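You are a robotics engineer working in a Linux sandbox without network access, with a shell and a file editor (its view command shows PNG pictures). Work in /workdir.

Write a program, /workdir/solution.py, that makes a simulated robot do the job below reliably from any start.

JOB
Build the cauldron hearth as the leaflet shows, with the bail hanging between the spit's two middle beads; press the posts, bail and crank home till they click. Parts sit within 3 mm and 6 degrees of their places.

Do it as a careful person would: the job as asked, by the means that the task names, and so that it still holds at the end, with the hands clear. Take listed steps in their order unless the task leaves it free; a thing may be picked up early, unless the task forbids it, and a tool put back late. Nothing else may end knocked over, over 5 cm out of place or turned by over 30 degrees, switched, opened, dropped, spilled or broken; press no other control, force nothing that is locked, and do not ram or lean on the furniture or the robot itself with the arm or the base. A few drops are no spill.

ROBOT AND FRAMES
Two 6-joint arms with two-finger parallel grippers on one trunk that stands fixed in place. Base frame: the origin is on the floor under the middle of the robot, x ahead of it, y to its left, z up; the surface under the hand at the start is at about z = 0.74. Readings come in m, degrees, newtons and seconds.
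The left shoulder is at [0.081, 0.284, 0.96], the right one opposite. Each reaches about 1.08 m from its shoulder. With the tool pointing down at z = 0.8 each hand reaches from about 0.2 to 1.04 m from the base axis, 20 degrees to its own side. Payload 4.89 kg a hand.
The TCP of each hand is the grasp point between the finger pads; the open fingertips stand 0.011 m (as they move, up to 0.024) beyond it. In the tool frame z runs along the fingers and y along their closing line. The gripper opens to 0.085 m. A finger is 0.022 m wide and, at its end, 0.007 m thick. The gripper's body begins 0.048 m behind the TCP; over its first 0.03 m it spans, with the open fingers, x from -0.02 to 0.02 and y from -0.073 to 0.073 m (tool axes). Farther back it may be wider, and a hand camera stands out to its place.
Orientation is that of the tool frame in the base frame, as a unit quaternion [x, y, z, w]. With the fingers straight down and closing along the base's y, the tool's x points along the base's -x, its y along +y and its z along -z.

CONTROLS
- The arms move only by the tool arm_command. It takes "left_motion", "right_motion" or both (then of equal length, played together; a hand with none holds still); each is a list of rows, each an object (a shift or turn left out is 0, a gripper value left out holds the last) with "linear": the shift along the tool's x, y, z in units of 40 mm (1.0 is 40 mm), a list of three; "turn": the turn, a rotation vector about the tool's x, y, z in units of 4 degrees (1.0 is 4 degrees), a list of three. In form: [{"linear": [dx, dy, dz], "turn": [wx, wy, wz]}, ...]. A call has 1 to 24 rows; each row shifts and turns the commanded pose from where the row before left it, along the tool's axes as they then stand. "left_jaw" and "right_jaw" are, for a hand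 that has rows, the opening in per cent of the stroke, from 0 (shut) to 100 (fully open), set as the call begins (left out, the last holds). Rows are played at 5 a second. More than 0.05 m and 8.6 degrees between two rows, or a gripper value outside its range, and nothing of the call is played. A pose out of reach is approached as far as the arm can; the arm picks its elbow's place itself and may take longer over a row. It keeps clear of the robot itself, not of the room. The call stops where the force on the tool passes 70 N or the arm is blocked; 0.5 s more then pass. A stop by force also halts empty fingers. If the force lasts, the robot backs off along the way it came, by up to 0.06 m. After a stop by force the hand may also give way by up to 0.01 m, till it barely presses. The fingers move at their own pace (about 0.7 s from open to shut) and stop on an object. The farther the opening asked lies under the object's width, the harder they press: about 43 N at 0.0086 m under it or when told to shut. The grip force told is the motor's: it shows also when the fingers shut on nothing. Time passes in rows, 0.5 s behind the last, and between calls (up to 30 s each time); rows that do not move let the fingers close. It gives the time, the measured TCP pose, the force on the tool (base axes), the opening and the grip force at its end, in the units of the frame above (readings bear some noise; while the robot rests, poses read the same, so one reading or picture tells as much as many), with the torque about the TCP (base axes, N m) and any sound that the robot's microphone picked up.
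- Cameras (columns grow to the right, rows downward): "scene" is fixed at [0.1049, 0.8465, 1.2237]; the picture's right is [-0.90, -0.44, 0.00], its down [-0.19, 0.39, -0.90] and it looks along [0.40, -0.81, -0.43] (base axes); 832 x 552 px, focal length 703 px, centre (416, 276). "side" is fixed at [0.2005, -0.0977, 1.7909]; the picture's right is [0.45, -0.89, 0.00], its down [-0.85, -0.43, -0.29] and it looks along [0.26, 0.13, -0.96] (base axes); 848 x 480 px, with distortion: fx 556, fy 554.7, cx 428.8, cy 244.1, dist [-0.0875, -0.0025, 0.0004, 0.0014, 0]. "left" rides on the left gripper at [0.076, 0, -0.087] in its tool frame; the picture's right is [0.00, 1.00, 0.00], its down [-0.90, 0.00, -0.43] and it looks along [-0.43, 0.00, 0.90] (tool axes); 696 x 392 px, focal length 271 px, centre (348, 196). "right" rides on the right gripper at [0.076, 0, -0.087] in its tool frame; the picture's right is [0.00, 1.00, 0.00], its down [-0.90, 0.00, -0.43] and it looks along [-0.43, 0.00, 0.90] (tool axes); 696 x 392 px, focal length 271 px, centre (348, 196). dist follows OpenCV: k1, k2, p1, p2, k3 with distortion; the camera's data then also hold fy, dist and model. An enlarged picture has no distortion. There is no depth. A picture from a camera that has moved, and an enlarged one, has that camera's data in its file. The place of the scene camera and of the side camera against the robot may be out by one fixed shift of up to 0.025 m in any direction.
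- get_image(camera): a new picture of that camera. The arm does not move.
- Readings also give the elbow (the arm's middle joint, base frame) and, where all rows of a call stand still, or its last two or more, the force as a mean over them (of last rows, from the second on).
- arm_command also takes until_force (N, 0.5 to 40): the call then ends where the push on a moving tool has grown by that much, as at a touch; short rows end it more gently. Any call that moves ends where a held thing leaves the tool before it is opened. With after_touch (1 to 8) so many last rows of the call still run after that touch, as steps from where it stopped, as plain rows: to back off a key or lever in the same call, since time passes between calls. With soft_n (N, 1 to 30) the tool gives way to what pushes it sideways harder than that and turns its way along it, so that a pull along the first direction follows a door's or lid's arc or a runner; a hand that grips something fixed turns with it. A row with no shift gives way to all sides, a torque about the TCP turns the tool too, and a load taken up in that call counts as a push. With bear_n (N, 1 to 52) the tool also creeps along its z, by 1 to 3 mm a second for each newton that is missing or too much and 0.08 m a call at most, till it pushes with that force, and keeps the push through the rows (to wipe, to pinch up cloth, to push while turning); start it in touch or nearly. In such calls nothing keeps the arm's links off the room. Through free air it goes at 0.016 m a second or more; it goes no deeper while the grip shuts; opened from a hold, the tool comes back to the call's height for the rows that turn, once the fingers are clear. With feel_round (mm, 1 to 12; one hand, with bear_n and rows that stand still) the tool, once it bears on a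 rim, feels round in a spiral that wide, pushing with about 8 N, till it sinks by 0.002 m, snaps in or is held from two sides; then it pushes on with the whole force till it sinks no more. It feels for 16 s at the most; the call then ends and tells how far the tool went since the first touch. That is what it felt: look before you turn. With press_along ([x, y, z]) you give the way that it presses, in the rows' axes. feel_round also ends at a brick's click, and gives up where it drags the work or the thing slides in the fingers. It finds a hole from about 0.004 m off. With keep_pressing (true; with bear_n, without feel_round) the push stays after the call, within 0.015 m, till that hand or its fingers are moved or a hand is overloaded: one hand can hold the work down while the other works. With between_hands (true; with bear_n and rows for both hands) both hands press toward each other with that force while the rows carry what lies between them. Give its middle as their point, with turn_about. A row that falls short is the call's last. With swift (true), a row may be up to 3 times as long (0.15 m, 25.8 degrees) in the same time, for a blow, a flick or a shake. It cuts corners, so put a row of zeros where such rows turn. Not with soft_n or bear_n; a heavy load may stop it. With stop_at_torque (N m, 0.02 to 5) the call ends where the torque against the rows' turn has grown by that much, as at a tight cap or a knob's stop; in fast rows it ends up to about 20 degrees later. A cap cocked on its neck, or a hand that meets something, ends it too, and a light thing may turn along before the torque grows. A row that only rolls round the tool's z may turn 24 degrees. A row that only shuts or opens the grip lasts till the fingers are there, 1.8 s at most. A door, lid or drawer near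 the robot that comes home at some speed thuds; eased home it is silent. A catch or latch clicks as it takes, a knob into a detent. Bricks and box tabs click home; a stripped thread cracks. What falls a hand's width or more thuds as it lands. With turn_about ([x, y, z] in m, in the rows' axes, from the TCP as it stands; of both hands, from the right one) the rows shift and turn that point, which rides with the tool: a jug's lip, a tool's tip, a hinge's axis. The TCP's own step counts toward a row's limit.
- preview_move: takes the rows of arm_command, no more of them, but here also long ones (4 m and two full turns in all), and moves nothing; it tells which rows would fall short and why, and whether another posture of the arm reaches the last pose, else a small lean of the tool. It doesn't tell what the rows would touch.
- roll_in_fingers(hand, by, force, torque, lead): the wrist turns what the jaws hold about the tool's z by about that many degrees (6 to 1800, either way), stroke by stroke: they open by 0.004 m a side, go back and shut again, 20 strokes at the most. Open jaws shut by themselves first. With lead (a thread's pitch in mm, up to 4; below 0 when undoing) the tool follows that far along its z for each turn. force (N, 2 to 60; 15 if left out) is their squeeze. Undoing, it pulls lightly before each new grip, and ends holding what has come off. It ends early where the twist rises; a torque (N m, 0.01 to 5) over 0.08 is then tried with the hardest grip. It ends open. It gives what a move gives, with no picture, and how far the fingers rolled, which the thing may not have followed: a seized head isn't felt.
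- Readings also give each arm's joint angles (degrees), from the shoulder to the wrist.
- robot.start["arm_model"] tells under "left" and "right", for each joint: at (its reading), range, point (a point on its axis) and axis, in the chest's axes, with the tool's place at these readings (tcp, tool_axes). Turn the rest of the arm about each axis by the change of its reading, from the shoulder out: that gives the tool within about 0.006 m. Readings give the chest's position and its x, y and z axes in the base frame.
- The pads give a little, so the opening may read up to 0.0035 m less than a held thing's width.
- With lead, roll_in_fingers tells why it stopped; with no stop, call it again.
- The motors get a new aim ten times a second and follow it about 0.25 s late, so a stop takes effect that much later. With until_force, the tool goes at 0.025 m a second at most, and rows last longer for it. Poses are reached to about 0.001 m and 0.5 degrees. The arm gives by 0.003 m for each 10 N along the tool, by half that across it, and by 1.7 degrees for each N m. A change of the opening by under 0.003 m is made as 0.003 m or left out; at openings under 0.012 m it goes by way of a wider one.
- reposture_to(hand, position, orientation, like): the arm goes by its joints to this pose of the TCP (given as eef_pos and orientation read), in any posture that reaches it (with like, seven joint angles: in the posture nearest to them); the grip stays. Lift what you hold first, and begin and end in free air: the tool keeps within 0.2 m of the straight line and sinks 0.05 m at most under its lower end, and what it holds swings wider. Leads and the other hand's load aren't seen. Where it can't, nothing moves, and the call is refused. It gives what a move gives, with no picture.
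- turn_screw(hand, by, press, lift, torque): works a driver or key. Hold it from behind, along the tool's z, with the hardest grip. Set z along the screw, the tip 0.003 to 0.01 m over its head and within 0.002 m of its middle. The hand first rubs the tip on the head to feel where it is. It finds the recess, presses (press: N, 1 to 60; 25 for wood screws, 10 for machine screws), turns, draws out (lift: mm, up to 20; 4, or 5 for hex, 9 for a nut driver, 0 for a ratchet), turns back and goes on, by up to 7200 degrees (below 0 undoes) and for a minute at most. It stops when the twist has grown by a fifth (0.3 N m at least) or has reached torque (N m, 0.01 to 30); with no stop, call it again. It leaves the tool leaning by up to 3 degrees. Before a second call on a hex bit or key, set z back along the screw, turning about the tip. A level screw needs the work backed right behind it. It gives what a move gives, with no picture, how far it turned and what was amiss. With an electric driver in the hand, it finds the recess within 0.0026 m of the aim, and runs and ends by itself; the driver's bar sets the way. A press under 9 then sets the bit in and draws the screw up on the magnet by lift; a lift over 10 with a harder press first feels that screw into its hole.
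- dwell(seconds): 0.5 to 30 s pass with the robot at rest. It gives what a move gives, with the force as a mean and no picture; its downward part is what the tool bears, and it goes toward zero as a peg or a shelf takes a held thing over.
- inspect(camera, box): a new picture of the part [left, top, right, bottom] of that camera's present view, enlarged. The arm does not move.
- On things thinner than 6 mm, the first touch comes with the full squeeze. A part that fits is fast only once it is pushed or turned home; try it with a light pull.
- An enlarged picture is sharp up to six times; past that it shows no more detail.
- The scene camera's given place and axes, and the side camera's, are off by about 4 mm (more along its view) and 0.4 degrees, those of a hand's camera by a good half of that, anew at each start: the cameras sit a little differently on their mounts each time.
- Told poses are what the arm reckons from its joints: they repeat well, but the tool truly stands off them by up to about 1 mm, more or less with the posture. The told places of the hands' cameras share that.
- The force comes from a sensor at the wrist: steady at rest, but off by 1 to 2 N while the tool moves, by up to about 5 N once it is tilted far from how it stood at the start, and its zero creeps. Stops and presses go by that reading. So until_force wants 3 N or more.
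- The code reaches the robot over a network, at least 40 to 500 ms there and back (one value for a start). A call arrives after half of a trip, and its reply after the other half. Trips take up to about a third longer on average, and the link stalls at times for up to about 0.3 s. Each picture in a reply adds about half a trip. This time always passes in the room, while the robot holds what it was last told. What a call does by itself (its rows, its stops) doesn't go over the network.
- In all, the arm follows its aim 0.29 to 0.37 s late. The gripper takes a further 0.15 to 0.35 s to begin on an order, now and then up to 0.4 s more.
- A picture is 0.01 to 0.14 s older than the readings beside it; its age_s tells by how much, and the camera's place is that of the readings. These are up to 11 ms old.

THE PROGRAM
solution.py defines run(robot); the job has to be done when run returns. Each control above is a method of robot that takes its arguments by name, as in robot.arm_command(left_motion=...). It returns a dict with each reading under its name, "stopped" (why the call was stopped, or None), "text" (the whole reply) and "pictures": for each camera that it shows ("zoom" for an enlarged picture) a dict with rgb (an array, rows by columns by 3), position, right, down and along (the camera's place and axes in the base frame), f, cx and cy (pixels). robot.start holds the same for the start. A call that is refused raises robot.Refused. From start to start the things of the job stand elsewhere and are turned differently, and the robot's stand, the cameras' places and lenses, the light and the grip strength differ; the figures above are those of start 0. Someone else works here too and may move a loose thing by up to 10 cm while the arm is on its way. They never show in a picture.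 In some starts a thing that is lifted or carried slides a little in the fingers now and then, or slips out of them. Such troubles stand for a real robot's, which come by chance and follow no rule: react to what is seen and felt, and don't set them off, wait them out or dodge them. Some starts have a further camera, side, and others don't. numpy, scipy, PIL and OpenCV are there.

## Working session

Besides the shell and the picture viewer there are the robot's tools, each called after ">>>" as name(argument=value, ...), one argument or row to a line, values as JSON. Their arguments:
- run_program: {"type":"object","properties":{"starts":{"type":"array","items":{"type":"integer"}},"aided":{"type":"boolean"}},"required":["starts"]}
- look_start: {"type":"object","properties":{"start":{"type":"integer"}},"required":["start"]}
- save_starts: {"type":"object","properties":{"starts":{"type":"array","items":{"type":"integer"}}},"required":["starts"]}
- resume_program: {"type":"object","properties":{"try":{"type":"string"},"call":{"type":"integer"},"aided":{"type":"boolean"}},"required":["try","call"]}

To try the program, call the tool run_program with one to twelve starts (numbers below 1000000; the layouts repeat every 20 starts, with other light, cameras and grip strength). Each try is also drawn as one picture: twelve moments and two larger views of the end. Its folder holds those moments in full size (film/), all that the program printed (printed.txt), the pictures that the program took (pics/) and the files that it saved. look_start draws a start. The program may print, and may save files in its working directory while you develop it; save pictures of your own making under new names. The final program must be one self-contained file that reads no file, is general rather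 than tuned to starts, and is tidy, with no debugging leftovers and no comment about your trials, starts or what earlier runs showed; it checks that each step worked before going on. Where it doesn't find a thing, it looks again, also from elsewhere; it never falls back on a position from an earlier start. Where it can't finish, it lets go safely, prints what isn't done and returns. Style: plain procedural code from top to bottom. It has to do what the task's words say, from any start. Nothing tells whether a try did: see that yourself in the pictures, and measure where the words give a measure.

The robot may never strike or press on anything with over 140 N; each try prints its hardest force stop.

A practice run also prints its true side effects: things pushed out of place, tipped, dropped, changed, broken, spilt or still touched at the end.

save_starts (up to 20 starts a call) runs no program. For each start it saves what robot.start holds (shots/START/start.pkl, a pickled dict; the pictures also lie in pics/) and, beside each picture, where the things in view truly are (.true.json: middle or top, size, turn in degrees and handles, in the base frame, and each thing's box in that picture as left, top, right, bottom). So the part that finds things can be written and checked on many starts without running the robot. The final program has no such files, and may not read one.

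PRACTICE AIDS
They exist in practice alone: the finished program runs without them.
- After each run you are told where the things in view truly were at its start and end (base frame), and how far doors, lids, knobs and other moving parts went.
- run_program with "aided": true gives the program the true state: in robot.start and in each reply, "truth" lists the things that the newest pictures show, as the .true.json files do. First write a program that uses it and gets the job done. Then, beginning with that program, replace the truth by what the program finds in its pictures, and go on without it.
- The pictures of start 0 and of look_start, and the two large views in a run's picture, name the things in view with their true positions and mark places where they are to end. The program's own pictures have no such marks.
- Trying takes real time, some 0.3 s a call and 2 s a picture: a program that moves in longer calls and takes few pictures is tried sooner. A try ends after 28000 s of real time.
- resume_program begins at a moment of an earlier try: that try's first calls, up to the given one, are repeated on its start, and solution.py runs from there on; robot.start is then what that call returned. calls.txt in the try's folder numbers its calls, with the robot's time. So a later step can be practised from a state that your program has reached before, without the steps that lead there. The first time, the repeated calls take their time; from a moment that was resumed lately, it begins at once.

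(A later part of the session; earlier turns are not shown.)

>>> run_program(
  starts=[0,10,11,12,13,14],
)

```text
start 0: the program ran to its end; ended at 793 s after 445 calls; force stops 0; side effects: none; picture: runs/022_start0/film.png
truly, at the start (base frame, m): hearth base middle [0.484, 0.038, 0.757], turned -88.0 degrees; fire light middle [0.488, 0.402, 0.762], turned 132.0 degrees; hearth stone middle [0.292, 0.185, 0.753], turned -89.0 degrees; hearth stone middle [0.366, 0.327, 0.753], turned 49.0 degrees; hearth stone middle [0.307, 0.343, 0.753], turned -4.0 degrees; hearth stone middle [0.435, 0.346, 0.753], turned 168.0 degrees; hearth stone middle [0.381, 0.215, 0.753], turned -162.0 degrees; small pumpkin middle [0.308, 0.388, 0.758], turned -127.0 degrees; small pumpkin middle [0.281, 0.233, 0.756], turned 43.0 degrees; toy broom middle [0.552, 0.265, 0.792], turned -88.0 degrees; headstone middle [0.55, 0.33, 0.771], turned -88.0 degrees; lugged cauldron middle [0.459, -0.138, 0.769], turned 2.0 degrees; potion plug middle [0.545, -0.297, 0.77], turned 156.0 degrees; beaded spit middle [0.349, 0.022, 0.762], turned -178.0 degrees; big spit gear middle [0.296, -0.225, 0.75], turned -141.0 degrees; little spit gear middle [0.3, -0.31, 0.749], turned -63.0 degrees
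truly, at the end (base frame, m): hearth base middle [0.484, 0.038, 0.757], turned -88.0 degrees; fire light middle [0.484, 0.038, 0.773], turned 123.0 degrees; hearth stone middle [0.494, 0.072, 0.769], turned -158.0 degrees; hearth stone middle [0.454, 0.058, 0.769], turned 88.0 degrees; hearth stone middle [0.496, 0.004, 0.769], turned 174.0 degrees; hearth stone middle [0.455, 0.016, 0.769], turned -144.0 degrees; hearth stone middle [0.52, 0.039, 0.769], turned -170.0 degrees; small pumpkin middle [0.401, 0.327, 0.757], turned 93.0 degrees; small pumpkin middle [0.436, 0.113, 0.774], turned 7.0 degrees; toy broom middle [0.527, 0.115, 0.808], turned -106.0 degrees; headstone middle [0.534, -0.033, 0.777], turned -89.0 degrees; lugged cauldron middle [0.459, -0.138, 0.769], turned 2.0 degrees; potion plug middle [0.545, -0.297, 0.77], turned 156.0 degrees; beaded spit middle [0.349, 0.022, 0.762], turned -178.0 degrees; big spit gear middle [0.295, -0.225, 0.75], turned -141.0 degrees; little spit gear middle [0.3, -0.31, 0.749], turned -63.0 degrees
Trying again, as the left hand was stopped: stopped in row 5 (left hand): the held thing left the tool; the commanded pose is now the measured one.
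Trying again, as there is no grip for the pumpkin.
Trying again, as there is no grip for the pumpkin.
Trying again, as there is no grip for the pumpkin.
Stopped, as there is no grip for the pumpkin. Not done: pumpkin, post, post, plug, bail, spit with the cauldron, big gear, little gear, crank.

start 10: the program ran to its end; ended at 511 s after 282 calls; force stops 0; side effects: spit kit stone4 is still touched; picture: runs/022_start10/film.png
truly, at the start (base frame, m): hearth base middle [0.557, -0.034, 0.757], turned -85.0 degrees; fire light middle [0.402, 0.097, 0.762], turned -23.0 degrees; hearth stone middle [0.46, 0.241, 0.753], turned -79.0 degrees; hearth stone middle [0.556, 0.135, 0.753], turned -126.0 degrees; hearth stone middle [0.377, 0.27, 0.753], turned 168.0 degrees; hearth stone middle [0.659, 0.305, 0.753], turned -162.0 degrees; hearth stone middle [0.4, 0.204, 0.753], turned 118.0 degrees; small pumpkin middle [0.69, 0.224, 0.758], turned -99.0 degrees; small pumpkin middle [0.537, 0.332, 0.756], turned 62.0 degrees; toy broom middle [0.613, 0.197, 0.792], turned -85.0 degrees; headstone middle [0.607, 0.261, 0.771], turned -85.0 degrees; lugged cauldron middle [0.533, -0.196, 0.769], turned -156.0 degrees; potion plug middle [0.709, -0.303, 0.77], turned -173.0 degrees; beaded spit middle [0.424, -0.057, 0.762], turned -175.0 degrees; big spit gear middle [0.515, -0.278, 0.751], turned 22.0 degrees; little spit gear middle [0.596, -0.271, 0.751], turned -32.0 degrees
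truly, at the end (base frame, m): hearth base middle [0.557, -0.034, 0.757], turned -85.0 degrees; fire light middle [0.558, -0.034, 0.773], turned 38.0 degrees; hearth stone middle [0.566, 0.001, 0.769], turned 168.0 degrees; hearth stone middle [0.594, -0.031, 0.769], turned -148.0 degrees; hearth stone middle [0.378, 0.27, 0.753], turned 168.0 degrees; hearth stone middle [0.659, 0.305, 0.753], turned -162.0 degrees; hearth stone middle [0.62, 0.56, 1.102], turned -158.0 degrees; small pumpkin middle [0.69, 0.224, 0.758], turned -99.0 degrees; small pumpkin middle [0.537, 0.333, 0.756], turned 63.0 degrees; toy broom middle [0.613, 0.197, 0.792], turned -85.0 degrees; headstone middle [0.607, 0.261, 0.771], turned -85.0 degrees; lugged cauldron middle [0.533, -0.196, 0.769], turned -156.0 degrees; potion plug middle [0.709, -0.303, 0.77], turned -173.0 degrees; beaded spit middle [0.424, -0.057, 0.762], turned -175.0 degrees; big spit gear middle [0.515, -0.278, 0.751], turned 22.0 degrees; little spit gear middle [0.596, -0.271, 0.751], turned -32.0 degrees
Trying again, as the stone does not go in.
Trying again, as the stone is not held in a way that lets it be put in its place.
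Trying again, as the stone is not held in a way that lets it be put in its place.
Stopped, as the stone is not held in a way that lets it be put in its place. Not done: stone, stone, stone, headstone, broom, pumpkin, pumpkin, post, post, plug, bail, spit with the cauldron, big gear, little gear, crank.
The left hand is not clear, as the stone is not held in a way that lets it be put in its place.

start 11: the program ran to its end; ended at 568 s after 331 calls; force stops 0; side effects: spit kit stone3 is still touched; picture: runs/022_start11/film.png
truly, at the start (base frame, m): hearth base middle [0.617, -0.018, 0.757], turned -87.0 degrees; fire light middle [0.403, 0.265, 0.76], turned 84.0 degrees; hearth stone middle [0.592, 0.326, 0.753], turned -78.0 degrees; hearth stone middle [0.634, 0.301, 0.753], turned -178.0 degrees; hearth stone middle [0.536, 0.209, 0.753], turned 138.0 degrees; hearth stone middle [0.443, 0.339, 0.752], turned 52.0 degrees; hearth stone middle [0.703, 0.35, 0.752], turned -26.0 degrees; small pumpkin middle [0.726, 0.255, 0.758], turned -176.0 degrees; small pumpkin middle [0.537, 0.299, 0.758], turned 43.0 degrees; toy broom middle [0.681, 0.211, 0.792], turned -87.0 degrees; headstone middle [0.677, 0.276, 0.771], turned -87.0 degrees; lugged cauldron middle [0.596, -0.194, 0.769], turned 3.0 degrees; potion plug middle [0.664, -0.287, 0.77], turned 86.0 degrees; beaded spit middle [0.483, -0.036, 0.762], turned -177.0 degrees; big spit gear middle [0.54, -0.371, 0.751], turned -119.0 degrees; little spit gear middle [0.571, -0.311, 0.751], turned 153.0 degrees
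truly, at the end (base frame, m): hearth base middle [0.614, -0.025, 0.757], turned -86.0 degrees; fire light middle [0.615, -0.026, 0.773], turned 118.0 degrees; hearth stone middle [0.584, -0.006, 0.769], turned -55.0 degrees; hearth stone middle [0.623, 0.01, 0.769], turned 92.0 degrees; hearth stone middle [0.65, -0.023, 0.769], turned 129.0 degrees; hearth stone middle [0.62, 0.56, 1.102], turned -6.0 degrees; hearth stone middle [0.703, 0.35, 0.752], turned -26.0 degrees; small pumpkin middle [0.726, 0.255, 0.758], turned -176.0 degrees; small pumpkin middle [0.537, 0.298, 0.758], turned 43.0 degrees; toy broom middle [0.681, 0.21, 0.792], turned -87.0 degrees; headstone middle [0.677, 0.275, 0.771], turned -87.0 degrees; lugged cauldron middle [0.596, -0.194, 0.769], turned 3.0 degrees; potion plug middle [0.664, -0.287, 0.77], turned 86.0 degrees; beaded spit middle [0.483, -0.037, 0.762], turned -177.0 degrees; big spit gear middle [0.54, -0.371, 0.751], turned -119.0 degrees; little spit gear middle [0.571, -0.312, 0.751], turned 153.0 degrees
Trying again, as the stone does not go in.
Trying again, as the stone is not held in a way that lets it be put in its place.
Trying again, as the stone is not held in a way that lets it be put in its place.
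Stopped, as the stone is not held in a way that lets it be put in its place. Not done: stone, stone, headstone, broom, pumpkin, pumpkin, post, post, plug, bail, spit with the cauldron, big gear, little gear, crank.
The left hand is not clear, as the stone is not held in a way that lets it be put in its place.

start 12: the program ran to its end; ended at 1326 s after 781 calls; force stops 0; side effects: none; picture: runs/022_start12/film.png
truly, at the start (base frame, m): hearth base middle [0.595, -0.024, 0.757], turned -96.0 degrees; fire light middle [0.484, 0.174, 0.762], turned 74.0 degrees; hearth stone middle [0.516, 0.316, 0.753], turned -86.0 degrees; hearth stone middle [0.664, 0.156, 0.753], turned 7.0 degrees; hearth stone middle [0.502, 0.242, 0.753], turned -38.0 degrees; hearth stone middle [0.629, 0.103, 0.753], turned -118.0 degrees; hearth stone middle [0.559, 0.315, 0.753], turned -4.0 degrees; small pumpkin middle [0.596, 0.205, 0.758], turned 36.0 degrees; small pumpkin middle [0.737, 0.276, 0.758], turned 36.0 degrees; toy broom middle [0.693, 0.192, 0.792], turned -96.0 degrees; headstone middle [0.699, 0.256, 0.771], turned -96.0 degrees; lugged cauldron middle [0.56, -0.195, 0.769], turned 122.0 degrees; potion plug middle [0.457, -0.315, 0.77], turned 21.0 degrees; beaded spit middle [0.459, -0.022, 0.762], turned 174.0 degrees; big spit gear middle [0.639, -0.347, 0.751], turned -161.0 degrees; little spit gear middle [0.461, -0.378, 0.749], turned -17.0 degrees
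truly, at the end (base frame, m): hearth base middle [0.598, -0.021, 0.757], turned -97.0 degrees; fire light middle [0.597, -0.021, 0.773], turned 101.0 degrees; hearth stone middle [0.604, -0.056, 0.769], turned 132.0 degrees; hearth stone middle [0.613, 0.012, 0.769], turned -71.0 degrees; hearth stone middle [0.571, 0.003, 0.769], turned -15.0 degrees; hearth stone middle [0.633, -0.025, 0.769], turned -149.0 degrees; hearth stone middle [0.566, -0.039, 0.769], turned 56.0 degrees; small pumpkin middle [0.561, 0.06, 0.774], turned 34.0 degrees; small pumpkin middle [0.543, -0.091, 0.774], turned -5.0 degrees; toy broom middle [0.652, 0.049, 0.808], turned -116.0 degrees; headstone middle [0.637, -0.098, 0.777], turned -97.0 degrees; lugged cauldron middle [0.597, -0.02, 0.828], turned 173.0 degrees; potion plug middle [0.598, -0.019, 0.84], turned 84.0 degrees; beaded spit middle [0.596, -0.032, 0.894], turned 173.0 degrees; big spit gear middle [0.588, -0.101, 0.893], turned 173.0 degrees; little spit gear middle [0.587, -0.112, 0.893], turned -7.0 degrees
The hearth is built.

start 13: the program ran to its end; ended at 1318 s after 792 calls; force stops 0; side effects: none; picture: runs/022_start13/film.png
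truly, at the start (base frame, m): hearth base middle [0.43, -0.007, 0.757], turned -90.0 degrees; fire light middle [0.33, 0.283, 0.762], turned 86.0 degrees; hearth stone middle [0.252, 0.347, 0.753], turned -70.0 degrees; hearth stone middle [0.243, 0.122, 0.753], turned 164.0 degrees; hearth stone middle [0.256, 0.207, 0.753], turned 164.0 degrees; hearth stone middle [0.44, 0.176, 0.753], turned 160.0 degrees; hearth stone middle [0.265, 0.28, 0.753], turned 132.0 degrees; small pumpkin middle [0.452, 0.325, 0.758], turned 5.0 degrees; small pumpkin middle [0.391, 0.306, 0.758], turned -60.0 degrees; toy broom middle [0.505, 0.218, 0.792], turned -90.0 degrees; headstone middle [0.505, 0.283, 0.771], turned -90.0 degrees; lugged cauldron middle [0.374, -0.19, 0.769], turned 165.0 degrees; potion plug middle [0.402, -0.403, 0.764], turned -35.0 degrees; beaded spit middle [0.295, -0.019, 0.762], turned 180.0 degrees; big spit gear middle [0.401, -0.329, 0.751], turned 157.0 degrees; little spit gear middle [0.244, -0.076, 0.751], turned -70.0 degrees
truly, at the end (base frame, m): hearth base middle [0.431, -0.006, 0.757], turned -90.0 degrees; fire light middle [0.431, -0.006, 0.773], turned 111.0 degrees; hearth stone middle [0.442, -0.04, 0.769], turned 89.0 degrees; hearth stone middle [0.442, 0.028, 0.769], turned 81.0 degrees; hearth stone middle [0.402, 0.015, 0.769], turned -149.0 degrees; hearth stone middle [0.467, -0.006, 0.769], turned 154.0 degrees; hearth stone middle [0.401, -0.027, 0.769], turned -90.0 degrees; small pumpkin middle [0.385, -0.082, 0.774], turned -26.0 degrees; small pumpkin middle [0.385, 0.07, 0.774], turned -91.0 degrees; toy broom middle [0.478, 0.069, 0.808], turned -116.0 degrees; headstone middle [0.478, -0.078, 0.777], turned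 -90.0 degrees; lugged cauldron middle [0.431, -0.005, 0.828], turned 180.0 degrees; potion plug middle [0.431, -0.004, 0.84], turned 29.0 degrees; beaded spit middle [0.431, -0.017, 0.894], turned 180.0 degrees; big spit gear middle [0.431, -0.087, 0.893], turned 180.0 degrees; little spit gear middle [0.431, -0.097, 0.893], turned 1.0 degrees
Trying again, as the right hand was stopped: stopped in row 7 (right hand): the held thing left the tool; the commanded pose is now the measured one.
The hearth is built.

start 14: the program ran to its end; ended at 1393 s after 789 calls; force stops 0; side effects: none; picture: runs/022_start14/film.png
truly, at the start (base frame, m): hearth base middle [0.442, 0.017, 0.757], turned -91.0 degrees; fire light middle [0.281, 0.335, 0.762], turned 0.0 degrees; hearth stone middle [0.27, 0.243, 0.753], turned 175.0 degrees; hearth stone middle [0.393, 0.351, 0.753], turned 153.0 degrees; hearth stone middle [0.606, 0.256, 0.753], turned 69.0 degrees; hearth stone middle [0.266, 0.207, 0.753], turned 10.0 degrees; hearth stone middle [0.264, 0.417, 0.747], turned -59.0 degrees; small pumpkin middle [0.439, 0.372, 0.758], turned 10.0 degrees; small pumpkin middle [0.416, 0.198, 0.758], turned 40.0 degrees; toy broom middle [0.521, 0.241, 0.792], turned -91.0 degrees; headstone middle [0.522, 0.306, 0.771], turned -91.0 degrees; lugged cauldron middle [0.395, -0.166, 0.769], turned -59.0 degrees; potion plug middle [0.319, -0.249, 0.77], turned -80.0 degrees; beaded spit middle [0.307, 0.008, 0.762], turned 179.0 degrees; big spit gear middle [0.279, -0.188, 0.751], turned -158.0 degrees; little spit gear middle [0.441, -0.251, 0.751], turned 71.0 degrees
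truly, at the end (base frame, m): hearth base middle [0.444, 0.016, 0.757], turned -91.0 degrees; fire light middle [0.444, 0.017, 0.773], turned 26.0 degrees; hearth stone middle [0.415, 0.038, 0.769], turned -155.0 degrees; hearth stone middle [0.414, -0.005, 0.769], turned 88.0 degrees; hearth stone middle [0.48, 0.016, 0.769], turned 82.0 degrees; hearth stone middle [0.455, 0.05, 0.769], turned -29.0 degrees; hearth stone middle [0.454, -0.018, 0.769], turned 82.0 degrees; small pumpkin middle [0.397, -0.059, 0.774], turned -44.0 degrees; small pumpkin middle [0.398, 0.093, 0.774], turned 36.0 degrees; toy broom middle [0.491, 0.091, 0.808], turned -110.0 degrees; headstone middle [0.491, -0.056, 0.777], turned -91.0 degrees; lugged cauldron middle [0.396, -0.166, 0.769], turned -59.0 degrees; potion plug middle [0.396, -0.166, 0.782], turned -89.0 degrees; beaded spit middle [0.612, 0.379, 0.749], turned 44.0 degrees; big spit gear middle [0.279, -0.188, 0.751], turned -158.0 degrees; little spit gear middle [0.441, -0.251, 0.751], turned 71.0 degrees
Trying again, as the stone is not where it was.
Trying again, as the right hand does not get to its place.
Trying again, as the left hand was stopped: stopped in row 6 (left hand): the held thing left the tool; the commanded pose is now the measured one.
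Trying again, as the left hand does not get to its place.
Trying again, as the left hand does not get to its place.
Trying again, as the left hand does not get to its place.
Stopped, as the left hand was stopped: stopped in row 12 (left hand): the held thing left the tool; the commanded pose is now the measured one. Not done: spit with the cauldron, big gear, little gear, crank.
```

```bash
cd /workdir; for s in 0 10 11; do echo == $s; grep -v "^  File\|^    \S\|CHECKP" runs/022_start$s/log.txt | grep -B9 -A4 -m2 TROUBLE | cut -c1-170; done
```

```text
== 0
[491s c297] measure_ pumpkin [0.93 0.8 ] [0.62 0.85] part [ 0.3 -0.   0.5  0.3 -0.4  0.5] host [ 0.4 -0.2 -0.8 -0.  -0.1  0. ]
[497s c300] in [ 0.2  0.3  0.4  0.1  0.2 -0.2] [ 0.1 -0.4  1.7]
[500s c304] sits_ pumpkin [0.93 0.89] [0.78 0.92] part [ 0.2  0.2  0.3  0.  -0.2  0.1] host [-0.  -0.   0.2  0.  -0.   0. ]
[500s c304] SITS pumpkin [ 0.2  0.2  0.1  0.  -0.2  0.1]
[500s c304] STEP pumpkin
[511s c311] refit pumpkin 0.95 0.4 moved [ 0.293 -0.61  -0.92 ] tilt 0.7 1
[514s c312] grip pumpkin left cost 1.69 tilt 13 [0.306 0.387 0.774]
[520s c316] closed 0.0272 [ 0.61 -0.19  0.86] [ 0.028 -0.412  0.029]
[524s c318]    STOP stopped in row 5 (left hand): the held thing left the tool; the commanded pose is now the measured one
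[524s c318] TROUBLE the left hand was stopped: stopped in row 5 (left hand): the held thing left the tool; the commanded pose is now the measured one ['    ~~~~~^^^^^^^^^
[571s c351] refit pumpkin 0.09 0.0 moved [ 1.357 -9.481  1.312] tilt 0.0 1
[571s c351] refit plug 0.59 0.52 moved [-0.429  0.007 -0.001] tilt 0.2 15
[571s c351] refit cauldron 0.74 0.59 moved [-0.086  0.093  0.018] tilt 0.1 1
[571s c351] refit spit 0.78 0.88 moved [ 0.093  0.097 -0.002] tilt 89.7 1
[571s c351] refit post 0.75 0.62 moved [-0.247  0.022 -0.019] tilt 0.1 1
[571s c351] refit post 0.74 0.71 moved [-0.123  0.344 -0.001] tilt 0.2 1
[571s c351] refit bail 0.66 0.59 moved [-0.496  0.181  0.012] tilt 0.5 1
[571s c351] refit big gear 0.77 0.43 moved [-0.018  0.238  0.343] tilt 12.1 1
[571s c351] refit crank 0.67 0.72 moved [0.053 0.046 0.271] tilt 93.3 49
[571s c351] refit little gear 0.66 0.74 moved [0.116 0.317 0.371] tilt 20.1 14
[571s c351] found pumpkin [0.398 0.321 0.766] 137
[571s c351] TROUBLE there is no grip for the pumpkin ['    plan = plan_for(thing, goals, hands)', '  File "solution.py", line 1336, in plan_for', '    raise Trouble(f\'th
[639s c381] refit pumpkin 0.83 0.55 moved [ 0.071 -0.26   0.021] tilt 136.8 1
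[639s c381] refit plug 0.6 0.52 moved [-0.067 -0.289  0.003] tilt 0.2 15
[639s c381] refit cauldron 0.8 0.57 moved [ 0.062 -0.358 -0.019] tilt 0.0 1
[639s c381] refit spit 0.75 0.89 moved [ 0.033 -0.009 -0.007] tilt 89.8 1
== 10
[337s c194] measure_ stone [0.88] [0.88 0.92] part [ 0.  -0.1  0.  -0.8  0.7  0.9] host [ 0.2 -0.   0.2 -0.1 -0.1  0. ]
[343s c198] in [-0.   0.1  9.3 -0.2 -0.  -0.1] [ 0.2 -1.7  1.2]
[346s c200]   leaned [-0.3  0.5  9.4 -3.5 -1.5  0.1]
[350s c201] worked [-0.4  1.   9.5 -0.2  0.   0.2] [-1.1  1.7  6. ] 
[353s c205] measure_ stone [0.97] [0.95 0.95] part [-0.3  0.  -0.2 -0.5  0.5  0.9] host [ 0.  -0.1  0.1 -0.1 -0.1 -0. ]
[355s c208] measure_ stone [0.85 0.97] [0.85 0.92] part [-0.1  0.   0.6 -0.8  0.8  0.7] host [ 0.1 -0.1  0.1 -0.  -0.1  0. ]
[358s c210] in [ 0.2 -0.2 10.   0.2 -0.2  0.2] [ 0.8 -1.6  0.9]
[361s c212]   leaned [ 0.   0.2  9.9  3.8  1.7 -0.2]
[366s c213] worked [ 0.2  0.1  9.8  0.2 -0.2 -0. ] [ 0.6 -0.8  6.2] 
[367s c214] TROUBLE the stone does not go in ['    return step(*details)', '  File "solution.py", line 1566, in fit_in', "    raise Trouble(f'the {name} does not go in')"
[419s c249] refit pumpkin 0.88 0.65 moved [ 0.037 -0.036  0.157] tilt 16.6 1
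[419s c249] refit pumpkin 0.75 0.46 moved [-0.104 -0.051  0.003] tilt 0.1 1
[419s c249] refit plug 0.63 0.58 moved [-0.077 -0.073  0.001] tilt 0.2 15
[419s c249] refit cauldron 0.84 0.56 moved [ 0.322 -0.151 -0.007] tilt 0.0 1
--
[419s c249] refit post 0.87 0.53 moved [ 0.141  0.015 -0.025] tilt 0.1 1
[419s c249] refit post 0.77 0.6 moved [-0.016 -0.089  0.002] tilt 0.1 1
[419s c249] refit bail 0.8 0.68 moved [-0.237 -0.138 -0.006] tilt 0.5 1
[419s c249] refit big gear 0.92 0.56 moved [ 0.043 -0.185 -0.011] tilt 0.1 1
[419s c249] refit crank 0.82 0.77 moved [-0.037 -0.149 -0.007] tilt 90.0 1
[419s c249] refit headstone 0.85 0.66 moved [ 0.049 -0.163  0.006] tilt 0.1 1
[419s c249] refit little gear 0.85 0.79 moved [ 0.004 -0.069 -0.011] tilt 0.0 1
[419s c249] refit stone 0.63 0.79 moved [-0.069  0.126 -0.007] tilt 0.0 15
[419s c249] refit stone 0.74 0.77 moved [-0.081 -0.511  0.007] tilt 0.0 1
[419s c249] TROUBLE the stone is not held in a way that lets it be put in its place ['                 ~~~~~~^^^^^^^^^^^^^^^^^^^^^^^^^^^^^^^^^^^^^^^^^^^^^^^', '  File "so
[484s c278] refit pumpkin 0.87 0.61 moved [-0.288  0.029  1.108] tilt 33.3 1
[484s c278] refit pumpkin 0.75 0.46 moved [-0.006 -0.108  0.002] tilt 0.1 1
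[484s c278] refit plug 0.65 0.58 moved [ 0.108  0.101 -0.007] tilt 0.2 15
[484s c278] refit cauldron 0.83 0.55 moved [-0.007 -0.004  0.009] tilt 0.0 1
== 11
[398s c238]   leaned [-0.1  0.4 10.1  0.5 -4.  -0.1]
[402s c239] worked [-1.  -0.6  7.3 -0.2 -0.3  0.1] [-0.9  1.9  6.2] 
[408s c245] measure_ stone [0.89 0.9 ] [0.85 0.89] part [ 0.6  0.2 -3.2 -7.9  7.2 -0.2] host [-1.5 -1.9 -0.3  0.  -0.1  0.2]
[412s c250] measure_ stone [0.84 0.84] [0.93 0.92] part [-1.8 -0.6  4.6  8.5 -6.6  1.5] host [ 0.4  0.5 -0.4 -0.  -0.1 -0.1]
[417s c255] measure_ stone [0.89 0.78] [0.93 0.91] part [ 0.8  0.6 -1.8  2.  -1.6 -0.1] host [-0.1 -0.5 -0.4  0.  -0.1  0.1]
[422s c260] measure_ stone [0.9  0.75] [0.89 0.91] part [-0.4 -0.3 -0.1 -0.7  0.9 -0.6] host [-0.4 -1.1 -0.1 -0.  -0.1  0.2]
[425s c262] in [ 0.3 -0.1 10.2 -0.3  0.1  0.1] [-0.1 -0.3 -0.2]
[428s c264]   leaned [ 0.7 -0.3 10.8 -0.2  3.9  0.2]
[432s c265] worked [ 1.3  0.5  9.3  0.3  0.  -0.3] [2.1 3.8 4.9] 
[434s c266] TROUBLE the stone does not go in ['    return step(*details)', '  File "solution.py", line 1566, in fit_in', "    raise Trouble(f'the {name} does not go in')"
[481s c298] refit pumpkin 0.87 0.56 moved [-0.229 -0.217  0.019] tilt 0.1 1
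[481s c298] refit pumpkin 0.8 0.53 moved [ 0.114 -0.151  0.005] tilt 0.1 1
[481s c298] refit plug 0.65 0.5 moved [ 0.217 -0.289  0.004] tilt 0.1 15
[481s c298] refit cauldron 0.81 0.57 moved [ 0.108 -0.247  0.014] tilt 0.1 1
--
[481s c298] refit broom 0.89 0.57 moved [-0.068 -0.118  0.012] tilt 0.1 1
[481s c298] refit post 0.79 0.59 moved [-0.062 -0.062 -0.002] tilt 0.1 1
[481s c298] refit post 0.79 0.47 moved [ 0.509 -0.212  0.01 ] tilt 0.0 1
[481s c298] refit bail 0.8 0.67 moved [-0.147 -0.254 -0.002] tilt 0.4 1
[481s c298] refit big gear 0.87 0.7 moved [-0.025 -0.163  0.236] tilt 1.3 1
[481s c298] refit crank 0.76 0.59 moved [ 0.069 -0.159  0.142] tilt 91.7 1
[481s c298] refit headstone 0.79 0.66 moved [-0.064 -0.02  -0.002] tilt 0.3 1
[481s c298] refit little gear 0.82 0.73 moved [ 0.053 -0.212  0.01 ] tilt 0.0 1
[481s c298] refit stone 0.75 0.63 moved [-0.627 -0.187  0.808] tilt 15.0 1
[481s c298] TROUBLE the stone is not held in a way that lets it be put in its place ['                 ~~~~~~^^^^^^^^^^^^^^^^^^^^^^^^^^^^^^^^^^^^^^^^^^^^^^^', '  File "so
[540s c327] refit pumpkin 0.85 0.58 moved [0.197 0.248 0.003] tilt 0.1 1
[540s c327] refit pumpkin 0.81 0.53 moved [-0.068 -0.056 -0.003] tilt 0.1 1
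[540s c327] refit plug 0.64 0.48 moved [-0.002 -0.221 -0.003] tilt 0.1 15
[540s c327] refit cauldron 0.83 0.56 moved [-0.028 -0.102 -0.004] tilt 0.1 1
```

```bash
cd /workdir; for s in 10 11; do echo == $s; grep -v "^  File\|^    \S\|CHECKP" runs/022_start$s/log.txt | grep -B34 -m1 TROUBLE | head -26 | cut -c1-150; done; for s in 0 10 11 12 13 14; do echo $s $(grep -c "leaned" runs/022_start$s/log.txt) $(grep -B3 "leaned" runs/022_start$s/log.txt | grep measure | awk '{print $4}' | tr '\n' ' '); done; ls runs/022_start10/*.jpg | grep -n "measure_stone\|refit_stone" | tail -12 | cut -d/ -f3 | tr '\n' ' '; ls runs/022_start11/*.jpg | grep -n "measure_stone\|refit_stone" | tail -16 | cut -d/ -f3 | tr '\n' ' '
```

```text
== 10
[216s c111] STEP stone
[227s c118] refit stone 0.59 0.72 moved [-1.33   1.544  0.014] tilt 0.0 15
[233s c119] grip stone left cost 0.4 tilt 0 [0.46  0.241 0.773]
[239s c123] closed 0.0217 [ 0.22 -0.71  0.53] [-0.172  0.301 -0.129]
[250s c128] measure_ stone [0.87 0.73] [0.98 0.97] part [ 0.3 -0.6  0.3 -1.1 -0.4  0.3] host [ 0.  -0.6 -0.1  0.  -0.1 -0. ]
[254s c133] measure_ stone [0.86 0.59] [0.97 0.96] part [0.1 0.2 0.1 0.3 0.6 1. ] host [ 0.1  0.1 -0.1  0.  -0.1 -0. ]
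[259s c135] in [ 0.2 -0.1  0.3 -0.1 -0.2  0. ] [-0.3  0.3  0.6]
[263s c139] sits_ stone [0.91 0.87] [0.97 0.97] part [ 0.7 -0.6 -0.1 -1.6 -3.6  0.8] host [ 0.1 -0.2 -0.2  0.  -0.1  0. ]
[263s c139] SITS stone [ 0.6 -0.4  0.1 -1.7 -3.6  0.7]
[263s c139] STEP stone
[273s c146] refit stone 0.62 0.75 moved [0.27  1.882 0.001] tilt 0.0 15
[278s c147] grip stone left cost 0.32 tilt 0 [0.4   0.204 0.773]
[285s c151] closed 0.0217 [ 0.16 -0.63  0.68] [ 0.123 -0.412 -0.134]
[290s c155] measure_ stone [0.9] [0.96 0.96] part [-1.   0.9  0.   3.7  7.3  0.9] host [-0.1  0.7 -0.3  0.  -0.1  0. ]
[295s c160] measure_ stone [0.89] [0.92 0.94] part [-0.8 -0.   0.7  2.   4.1 -0.3] host [ 0.2 -0.5 -0.4  0.  -0.1  0. ]
[300s c165] measure_ stone [0.88 0.97] [0.92 0.94] part [-0.4  0.4  0.3  1.4  2.3  0.3] host [-0.1  0.2 -0.2  0.  -0.1  0. ]
[303s c167] in [-0.2 -0.1  9.1 -0.3  0.2  0.2] [-0.9 -0.3  1.1]
[306s c169]   leaned [ 0.2  0.3  8.8 -1.1  3.6 -0.2]
[310s c170] worked [-0.3  0.4  6.6  0.2  0.2  0.3] [-2.3  1.4  3.4] 
[314s c175] measure_ stone [0.92] [0.96 0.96] part [-1.6  0.6  0.7  1.3  3.3 -0.1] host [-0.  -0.1  0.1 -0.  -0.1 -0. ]
[319s c180] measure_ stone [0.86] [0.91 0.93] part [-0.3  0.7  0.5  0.1  1.4 -0. ] host [ 0.3  0.1  0.1 -0.1 -0.1 -0. ]
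[325s c184] in [ 0.   0.7  9.3  0.2 -0.1  0.2] [-0.3 -1.1  0.9]
[328s c186]   leaned [-0.4 -0.8  9.5  1.2 -3.6  0.2]
[332s c187] worked [-0.2 -0.5  9.4 -0.  -0.2 -0.5] [-1.3 -0.8  5.9] 
[335s c191] measure_ stone [0.96] [0.95 0.96] part [-0.7 -0.1  0.1 -0.5  1.4  1.2] host [-0.3 -0.1  0.1 -0.1 -0.1 -0. ]
[337s c194] measure_ stone [0.88] [0.88 0.92] part [ 0.  -0.1  0.  -0.8  0.7  0.9] host [ 0.2 -0.   0.2 -0.1 -0.1  0. ]
== 11
[288s c156] in [ 0.3 -0.2  5.1  0.1 -0.1 -0. ] [-0.1 -1.3  0.6]
[291s c158]   leaned [ 1.   0.5  5.4 -0.8  3.7  0. ]
[296s c159] worked [ 0.3  0.1  0.  -0.6  0.1 -0. ] [ 0.7 -1.7  4.7] 
[300s c163] sits_ stone [0.81 0.72] [0.92 0.94] part [ 0.1  0.1 -0.5  0.2  0.4  0.5] host [-0.1 -0.1 -0.5  0.  -0.1  0. ]
[300s c163] SITS stone [0.1 0.2 0.1 0.1 0.4 0.5]
[300s c163] STEP stone
[310s c170] refit stone 0.74 0.63 moved [-0.095 -0.822  1.31 ] tilt 14.2 1
[313s c171] grip stone left cost 0.63 tilt 14 [0.444 0.342 0.771]
[319s c175] closed 0.0224 [-0.35 -1.29  0.51] [ 0.076 -0.5   -0.559]
[327s c179] measure_ stone [0.79 0.96] [0.92 0.92] part [-1.4 -1.   3.8  5.3 -2.9 -1.1] host [-0.  -0.1 -0.3 -0.  -0.1 -0. ]
[332s c184] measure_ stone [0.79 0.9 ] [0.92 0.93] part [ 0.7  0.5  0.3  2.6 -0.8  0.1] host [ 0.1 -0.1 -0.4 -0.  -0.1 -0. ]
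[338s c188] in [ 0.4 -0.1  9.3 -0.  -0.2 -0.4] [-1.4 -0.2  0.6]
[340s c190]   leaned [-0.2  0.2 10.6 -3.7 -0.   0.4]
[345s c191] worked [-0.1 -0.2  7.8 -0.6  0.2 -0.4] [-3.7  0.3  4.8] 
[349s c196] measure_ stone [0.86 0.82] [0.93 0.93] part [ 0.2  0.3  0.7  2.3 -1.4  0.2] host [-0.  -0.6 -0.3 -0.  -0.   0.1]
[352s c200] measure_ stone [0.88 0.2 ] [0.93 0.93] part [ 1.5  1.5 -3.   6.6 -5.6  0.2] host [-0.  -0.3 -0.2  0.  -0.   0. ]
[356s c204] measure_ stone [0.83 0.57] [0.85 0.93] part [ 1.2  0.9 -1.5  2.6 -2.6  0.6] host [-0.2 -0.3 -0.2  0.  -0.1  0. ]
[362s c208] in [0.5 0.7 9.1 0.  0.1 0.1] [-0.2  0.1  0.1]
[365s c210]   leaned [ 0.3 -0.4  9.1  4.5  0.1 -0.1]
[369s c211] worked [ 0.7 -1.4  9.8 -0.5 -0.1 -0.1] [2.9 0.2 4.7] 
[375s c217] measure_ stone [0.89 0.93] [0.9  0.93] part [ -1.3  -1.3  -0.  -12.6  11.5   1.1] host [-0.4 -0.7 -0.2  0.  -0.1  0. ]
[380s c222] measure_ stone [0.86 0.94] [0.87 0.93] part [-1.6 -1.   4.7  9.  -7.5  0.5] host [ 0.1  0.3 -0.4 -0.  -0.1 -0. ]
[384s c227] measure_ stone [0.9  0.78] [0.84 0.91] part [ 0.3 -0.3 -1.3 -0.6  3.   0.8] host [-0.5 -1.4 -0.2  0.  -0.1  0.2]
[389s c232] measure_ stone [0.92 0.71] [0.95 0.91] part [-0.2  0.5 -0.1  0.8 -0.8 -0.6] host [-0.5 -0.7 -0.3 -0.  -0.1  0.1]
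[395s c236] in [-0.   0.4 10.6 -0.1  0.3 -0.1] [0.7 0.  0.5]
[398s c238]   leaned [-0.1  0.4 10.1  0.5 -4.  -0.1]
0 1 stone stone
10 4 stone stone stone stone stone stone stone stone
11 5 stone stone stone stone stone stone stone stone stone stone
12 5 stone stone stone stone pumpkin pumpkin pumpkin pumpkin post post
13 1 post post
14 4 stone stone headstone headstone pumpkin pumpkin post post
010_measure_stone.jpg 011_measure_stone.jpg 013_refit_stone.jpg 014_measure_stone.jpg 015_measure_stone.jpg 016_measure_stone.jpg 017_measure_stone.jpg 018_measure_stone.jpg 019_measure_stone.jpg 020_measure_stone.jpg 021_measure_stone.jpg 022_measure_stone.jpg 014_measure_stone.jpg 015_measure_stone.jpg 017_refit_stone.jpg 018_measure_stone.jpg 019_measure_stone.jpg 020_measure_stone.jpg 021_measure_stone.jpg 022_measure_stone.jpg 023_measure_stone.jpg 024_measure_stone.jpg 025_measure_stone.jpg 026_measure_stone.jpg 027_measure_stone.jpg 028_measure_stone.jpg 029_measure_stone.jpg 030_measure_stone.jpg 
```

```bash
cd /workdir; ls; ls dev dev/src; wc -l dev/src/*; ls runs | tail -20
```

```text
dev
pics
runs
shots
solution.py
start0
dev:
ck.py
devlog.py
e1.py
e10.py
e11.py
e2.py
e3.py
e4.py
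e5.py
e6.py
e7.py
e8.py
e9.py
eR.py
ed.py
kin.py
lib0.py
mk
mkr
mks
mont.py
old
src
st.py
t.py
t0.py
t1.py
t2.py
t3.py
t4.py
t5.py
t6.py
t7.py
t8.py
t9.py
util.py

dev/src:
10_geom.py
20_shapes.py
30_parts.py
40_fit.py
45_find.py
50_arm.py
60_plan.py
70_survey.py
80_steps.py
85_spit.py
90_main.py
   71 dev/src/10_geom.py
  109 dev/src/20_shapes.py
  100 dev/src/30_parts.py
  184 dev/src/40_fit.py
  260 dev/src/45_find.py
  203 dev/src/50_arm.py
  207 dev/src/60_plan.py
  165 dev/src/70_survey.py
  276 dev/src/80_steps.py
  197 dev/src/85_spit.py
   75 dev/src/90_main.py
 1847 total
014_start2
014_start3
014_start7
014_start9
015_start3
016_start2
016_start3
016_start7
016_start9
017_start3
018_start3
019_start3
020_start3
021_start3
022_start0
022_start10
022_start11
022_start12
022_start13
022_start14
```

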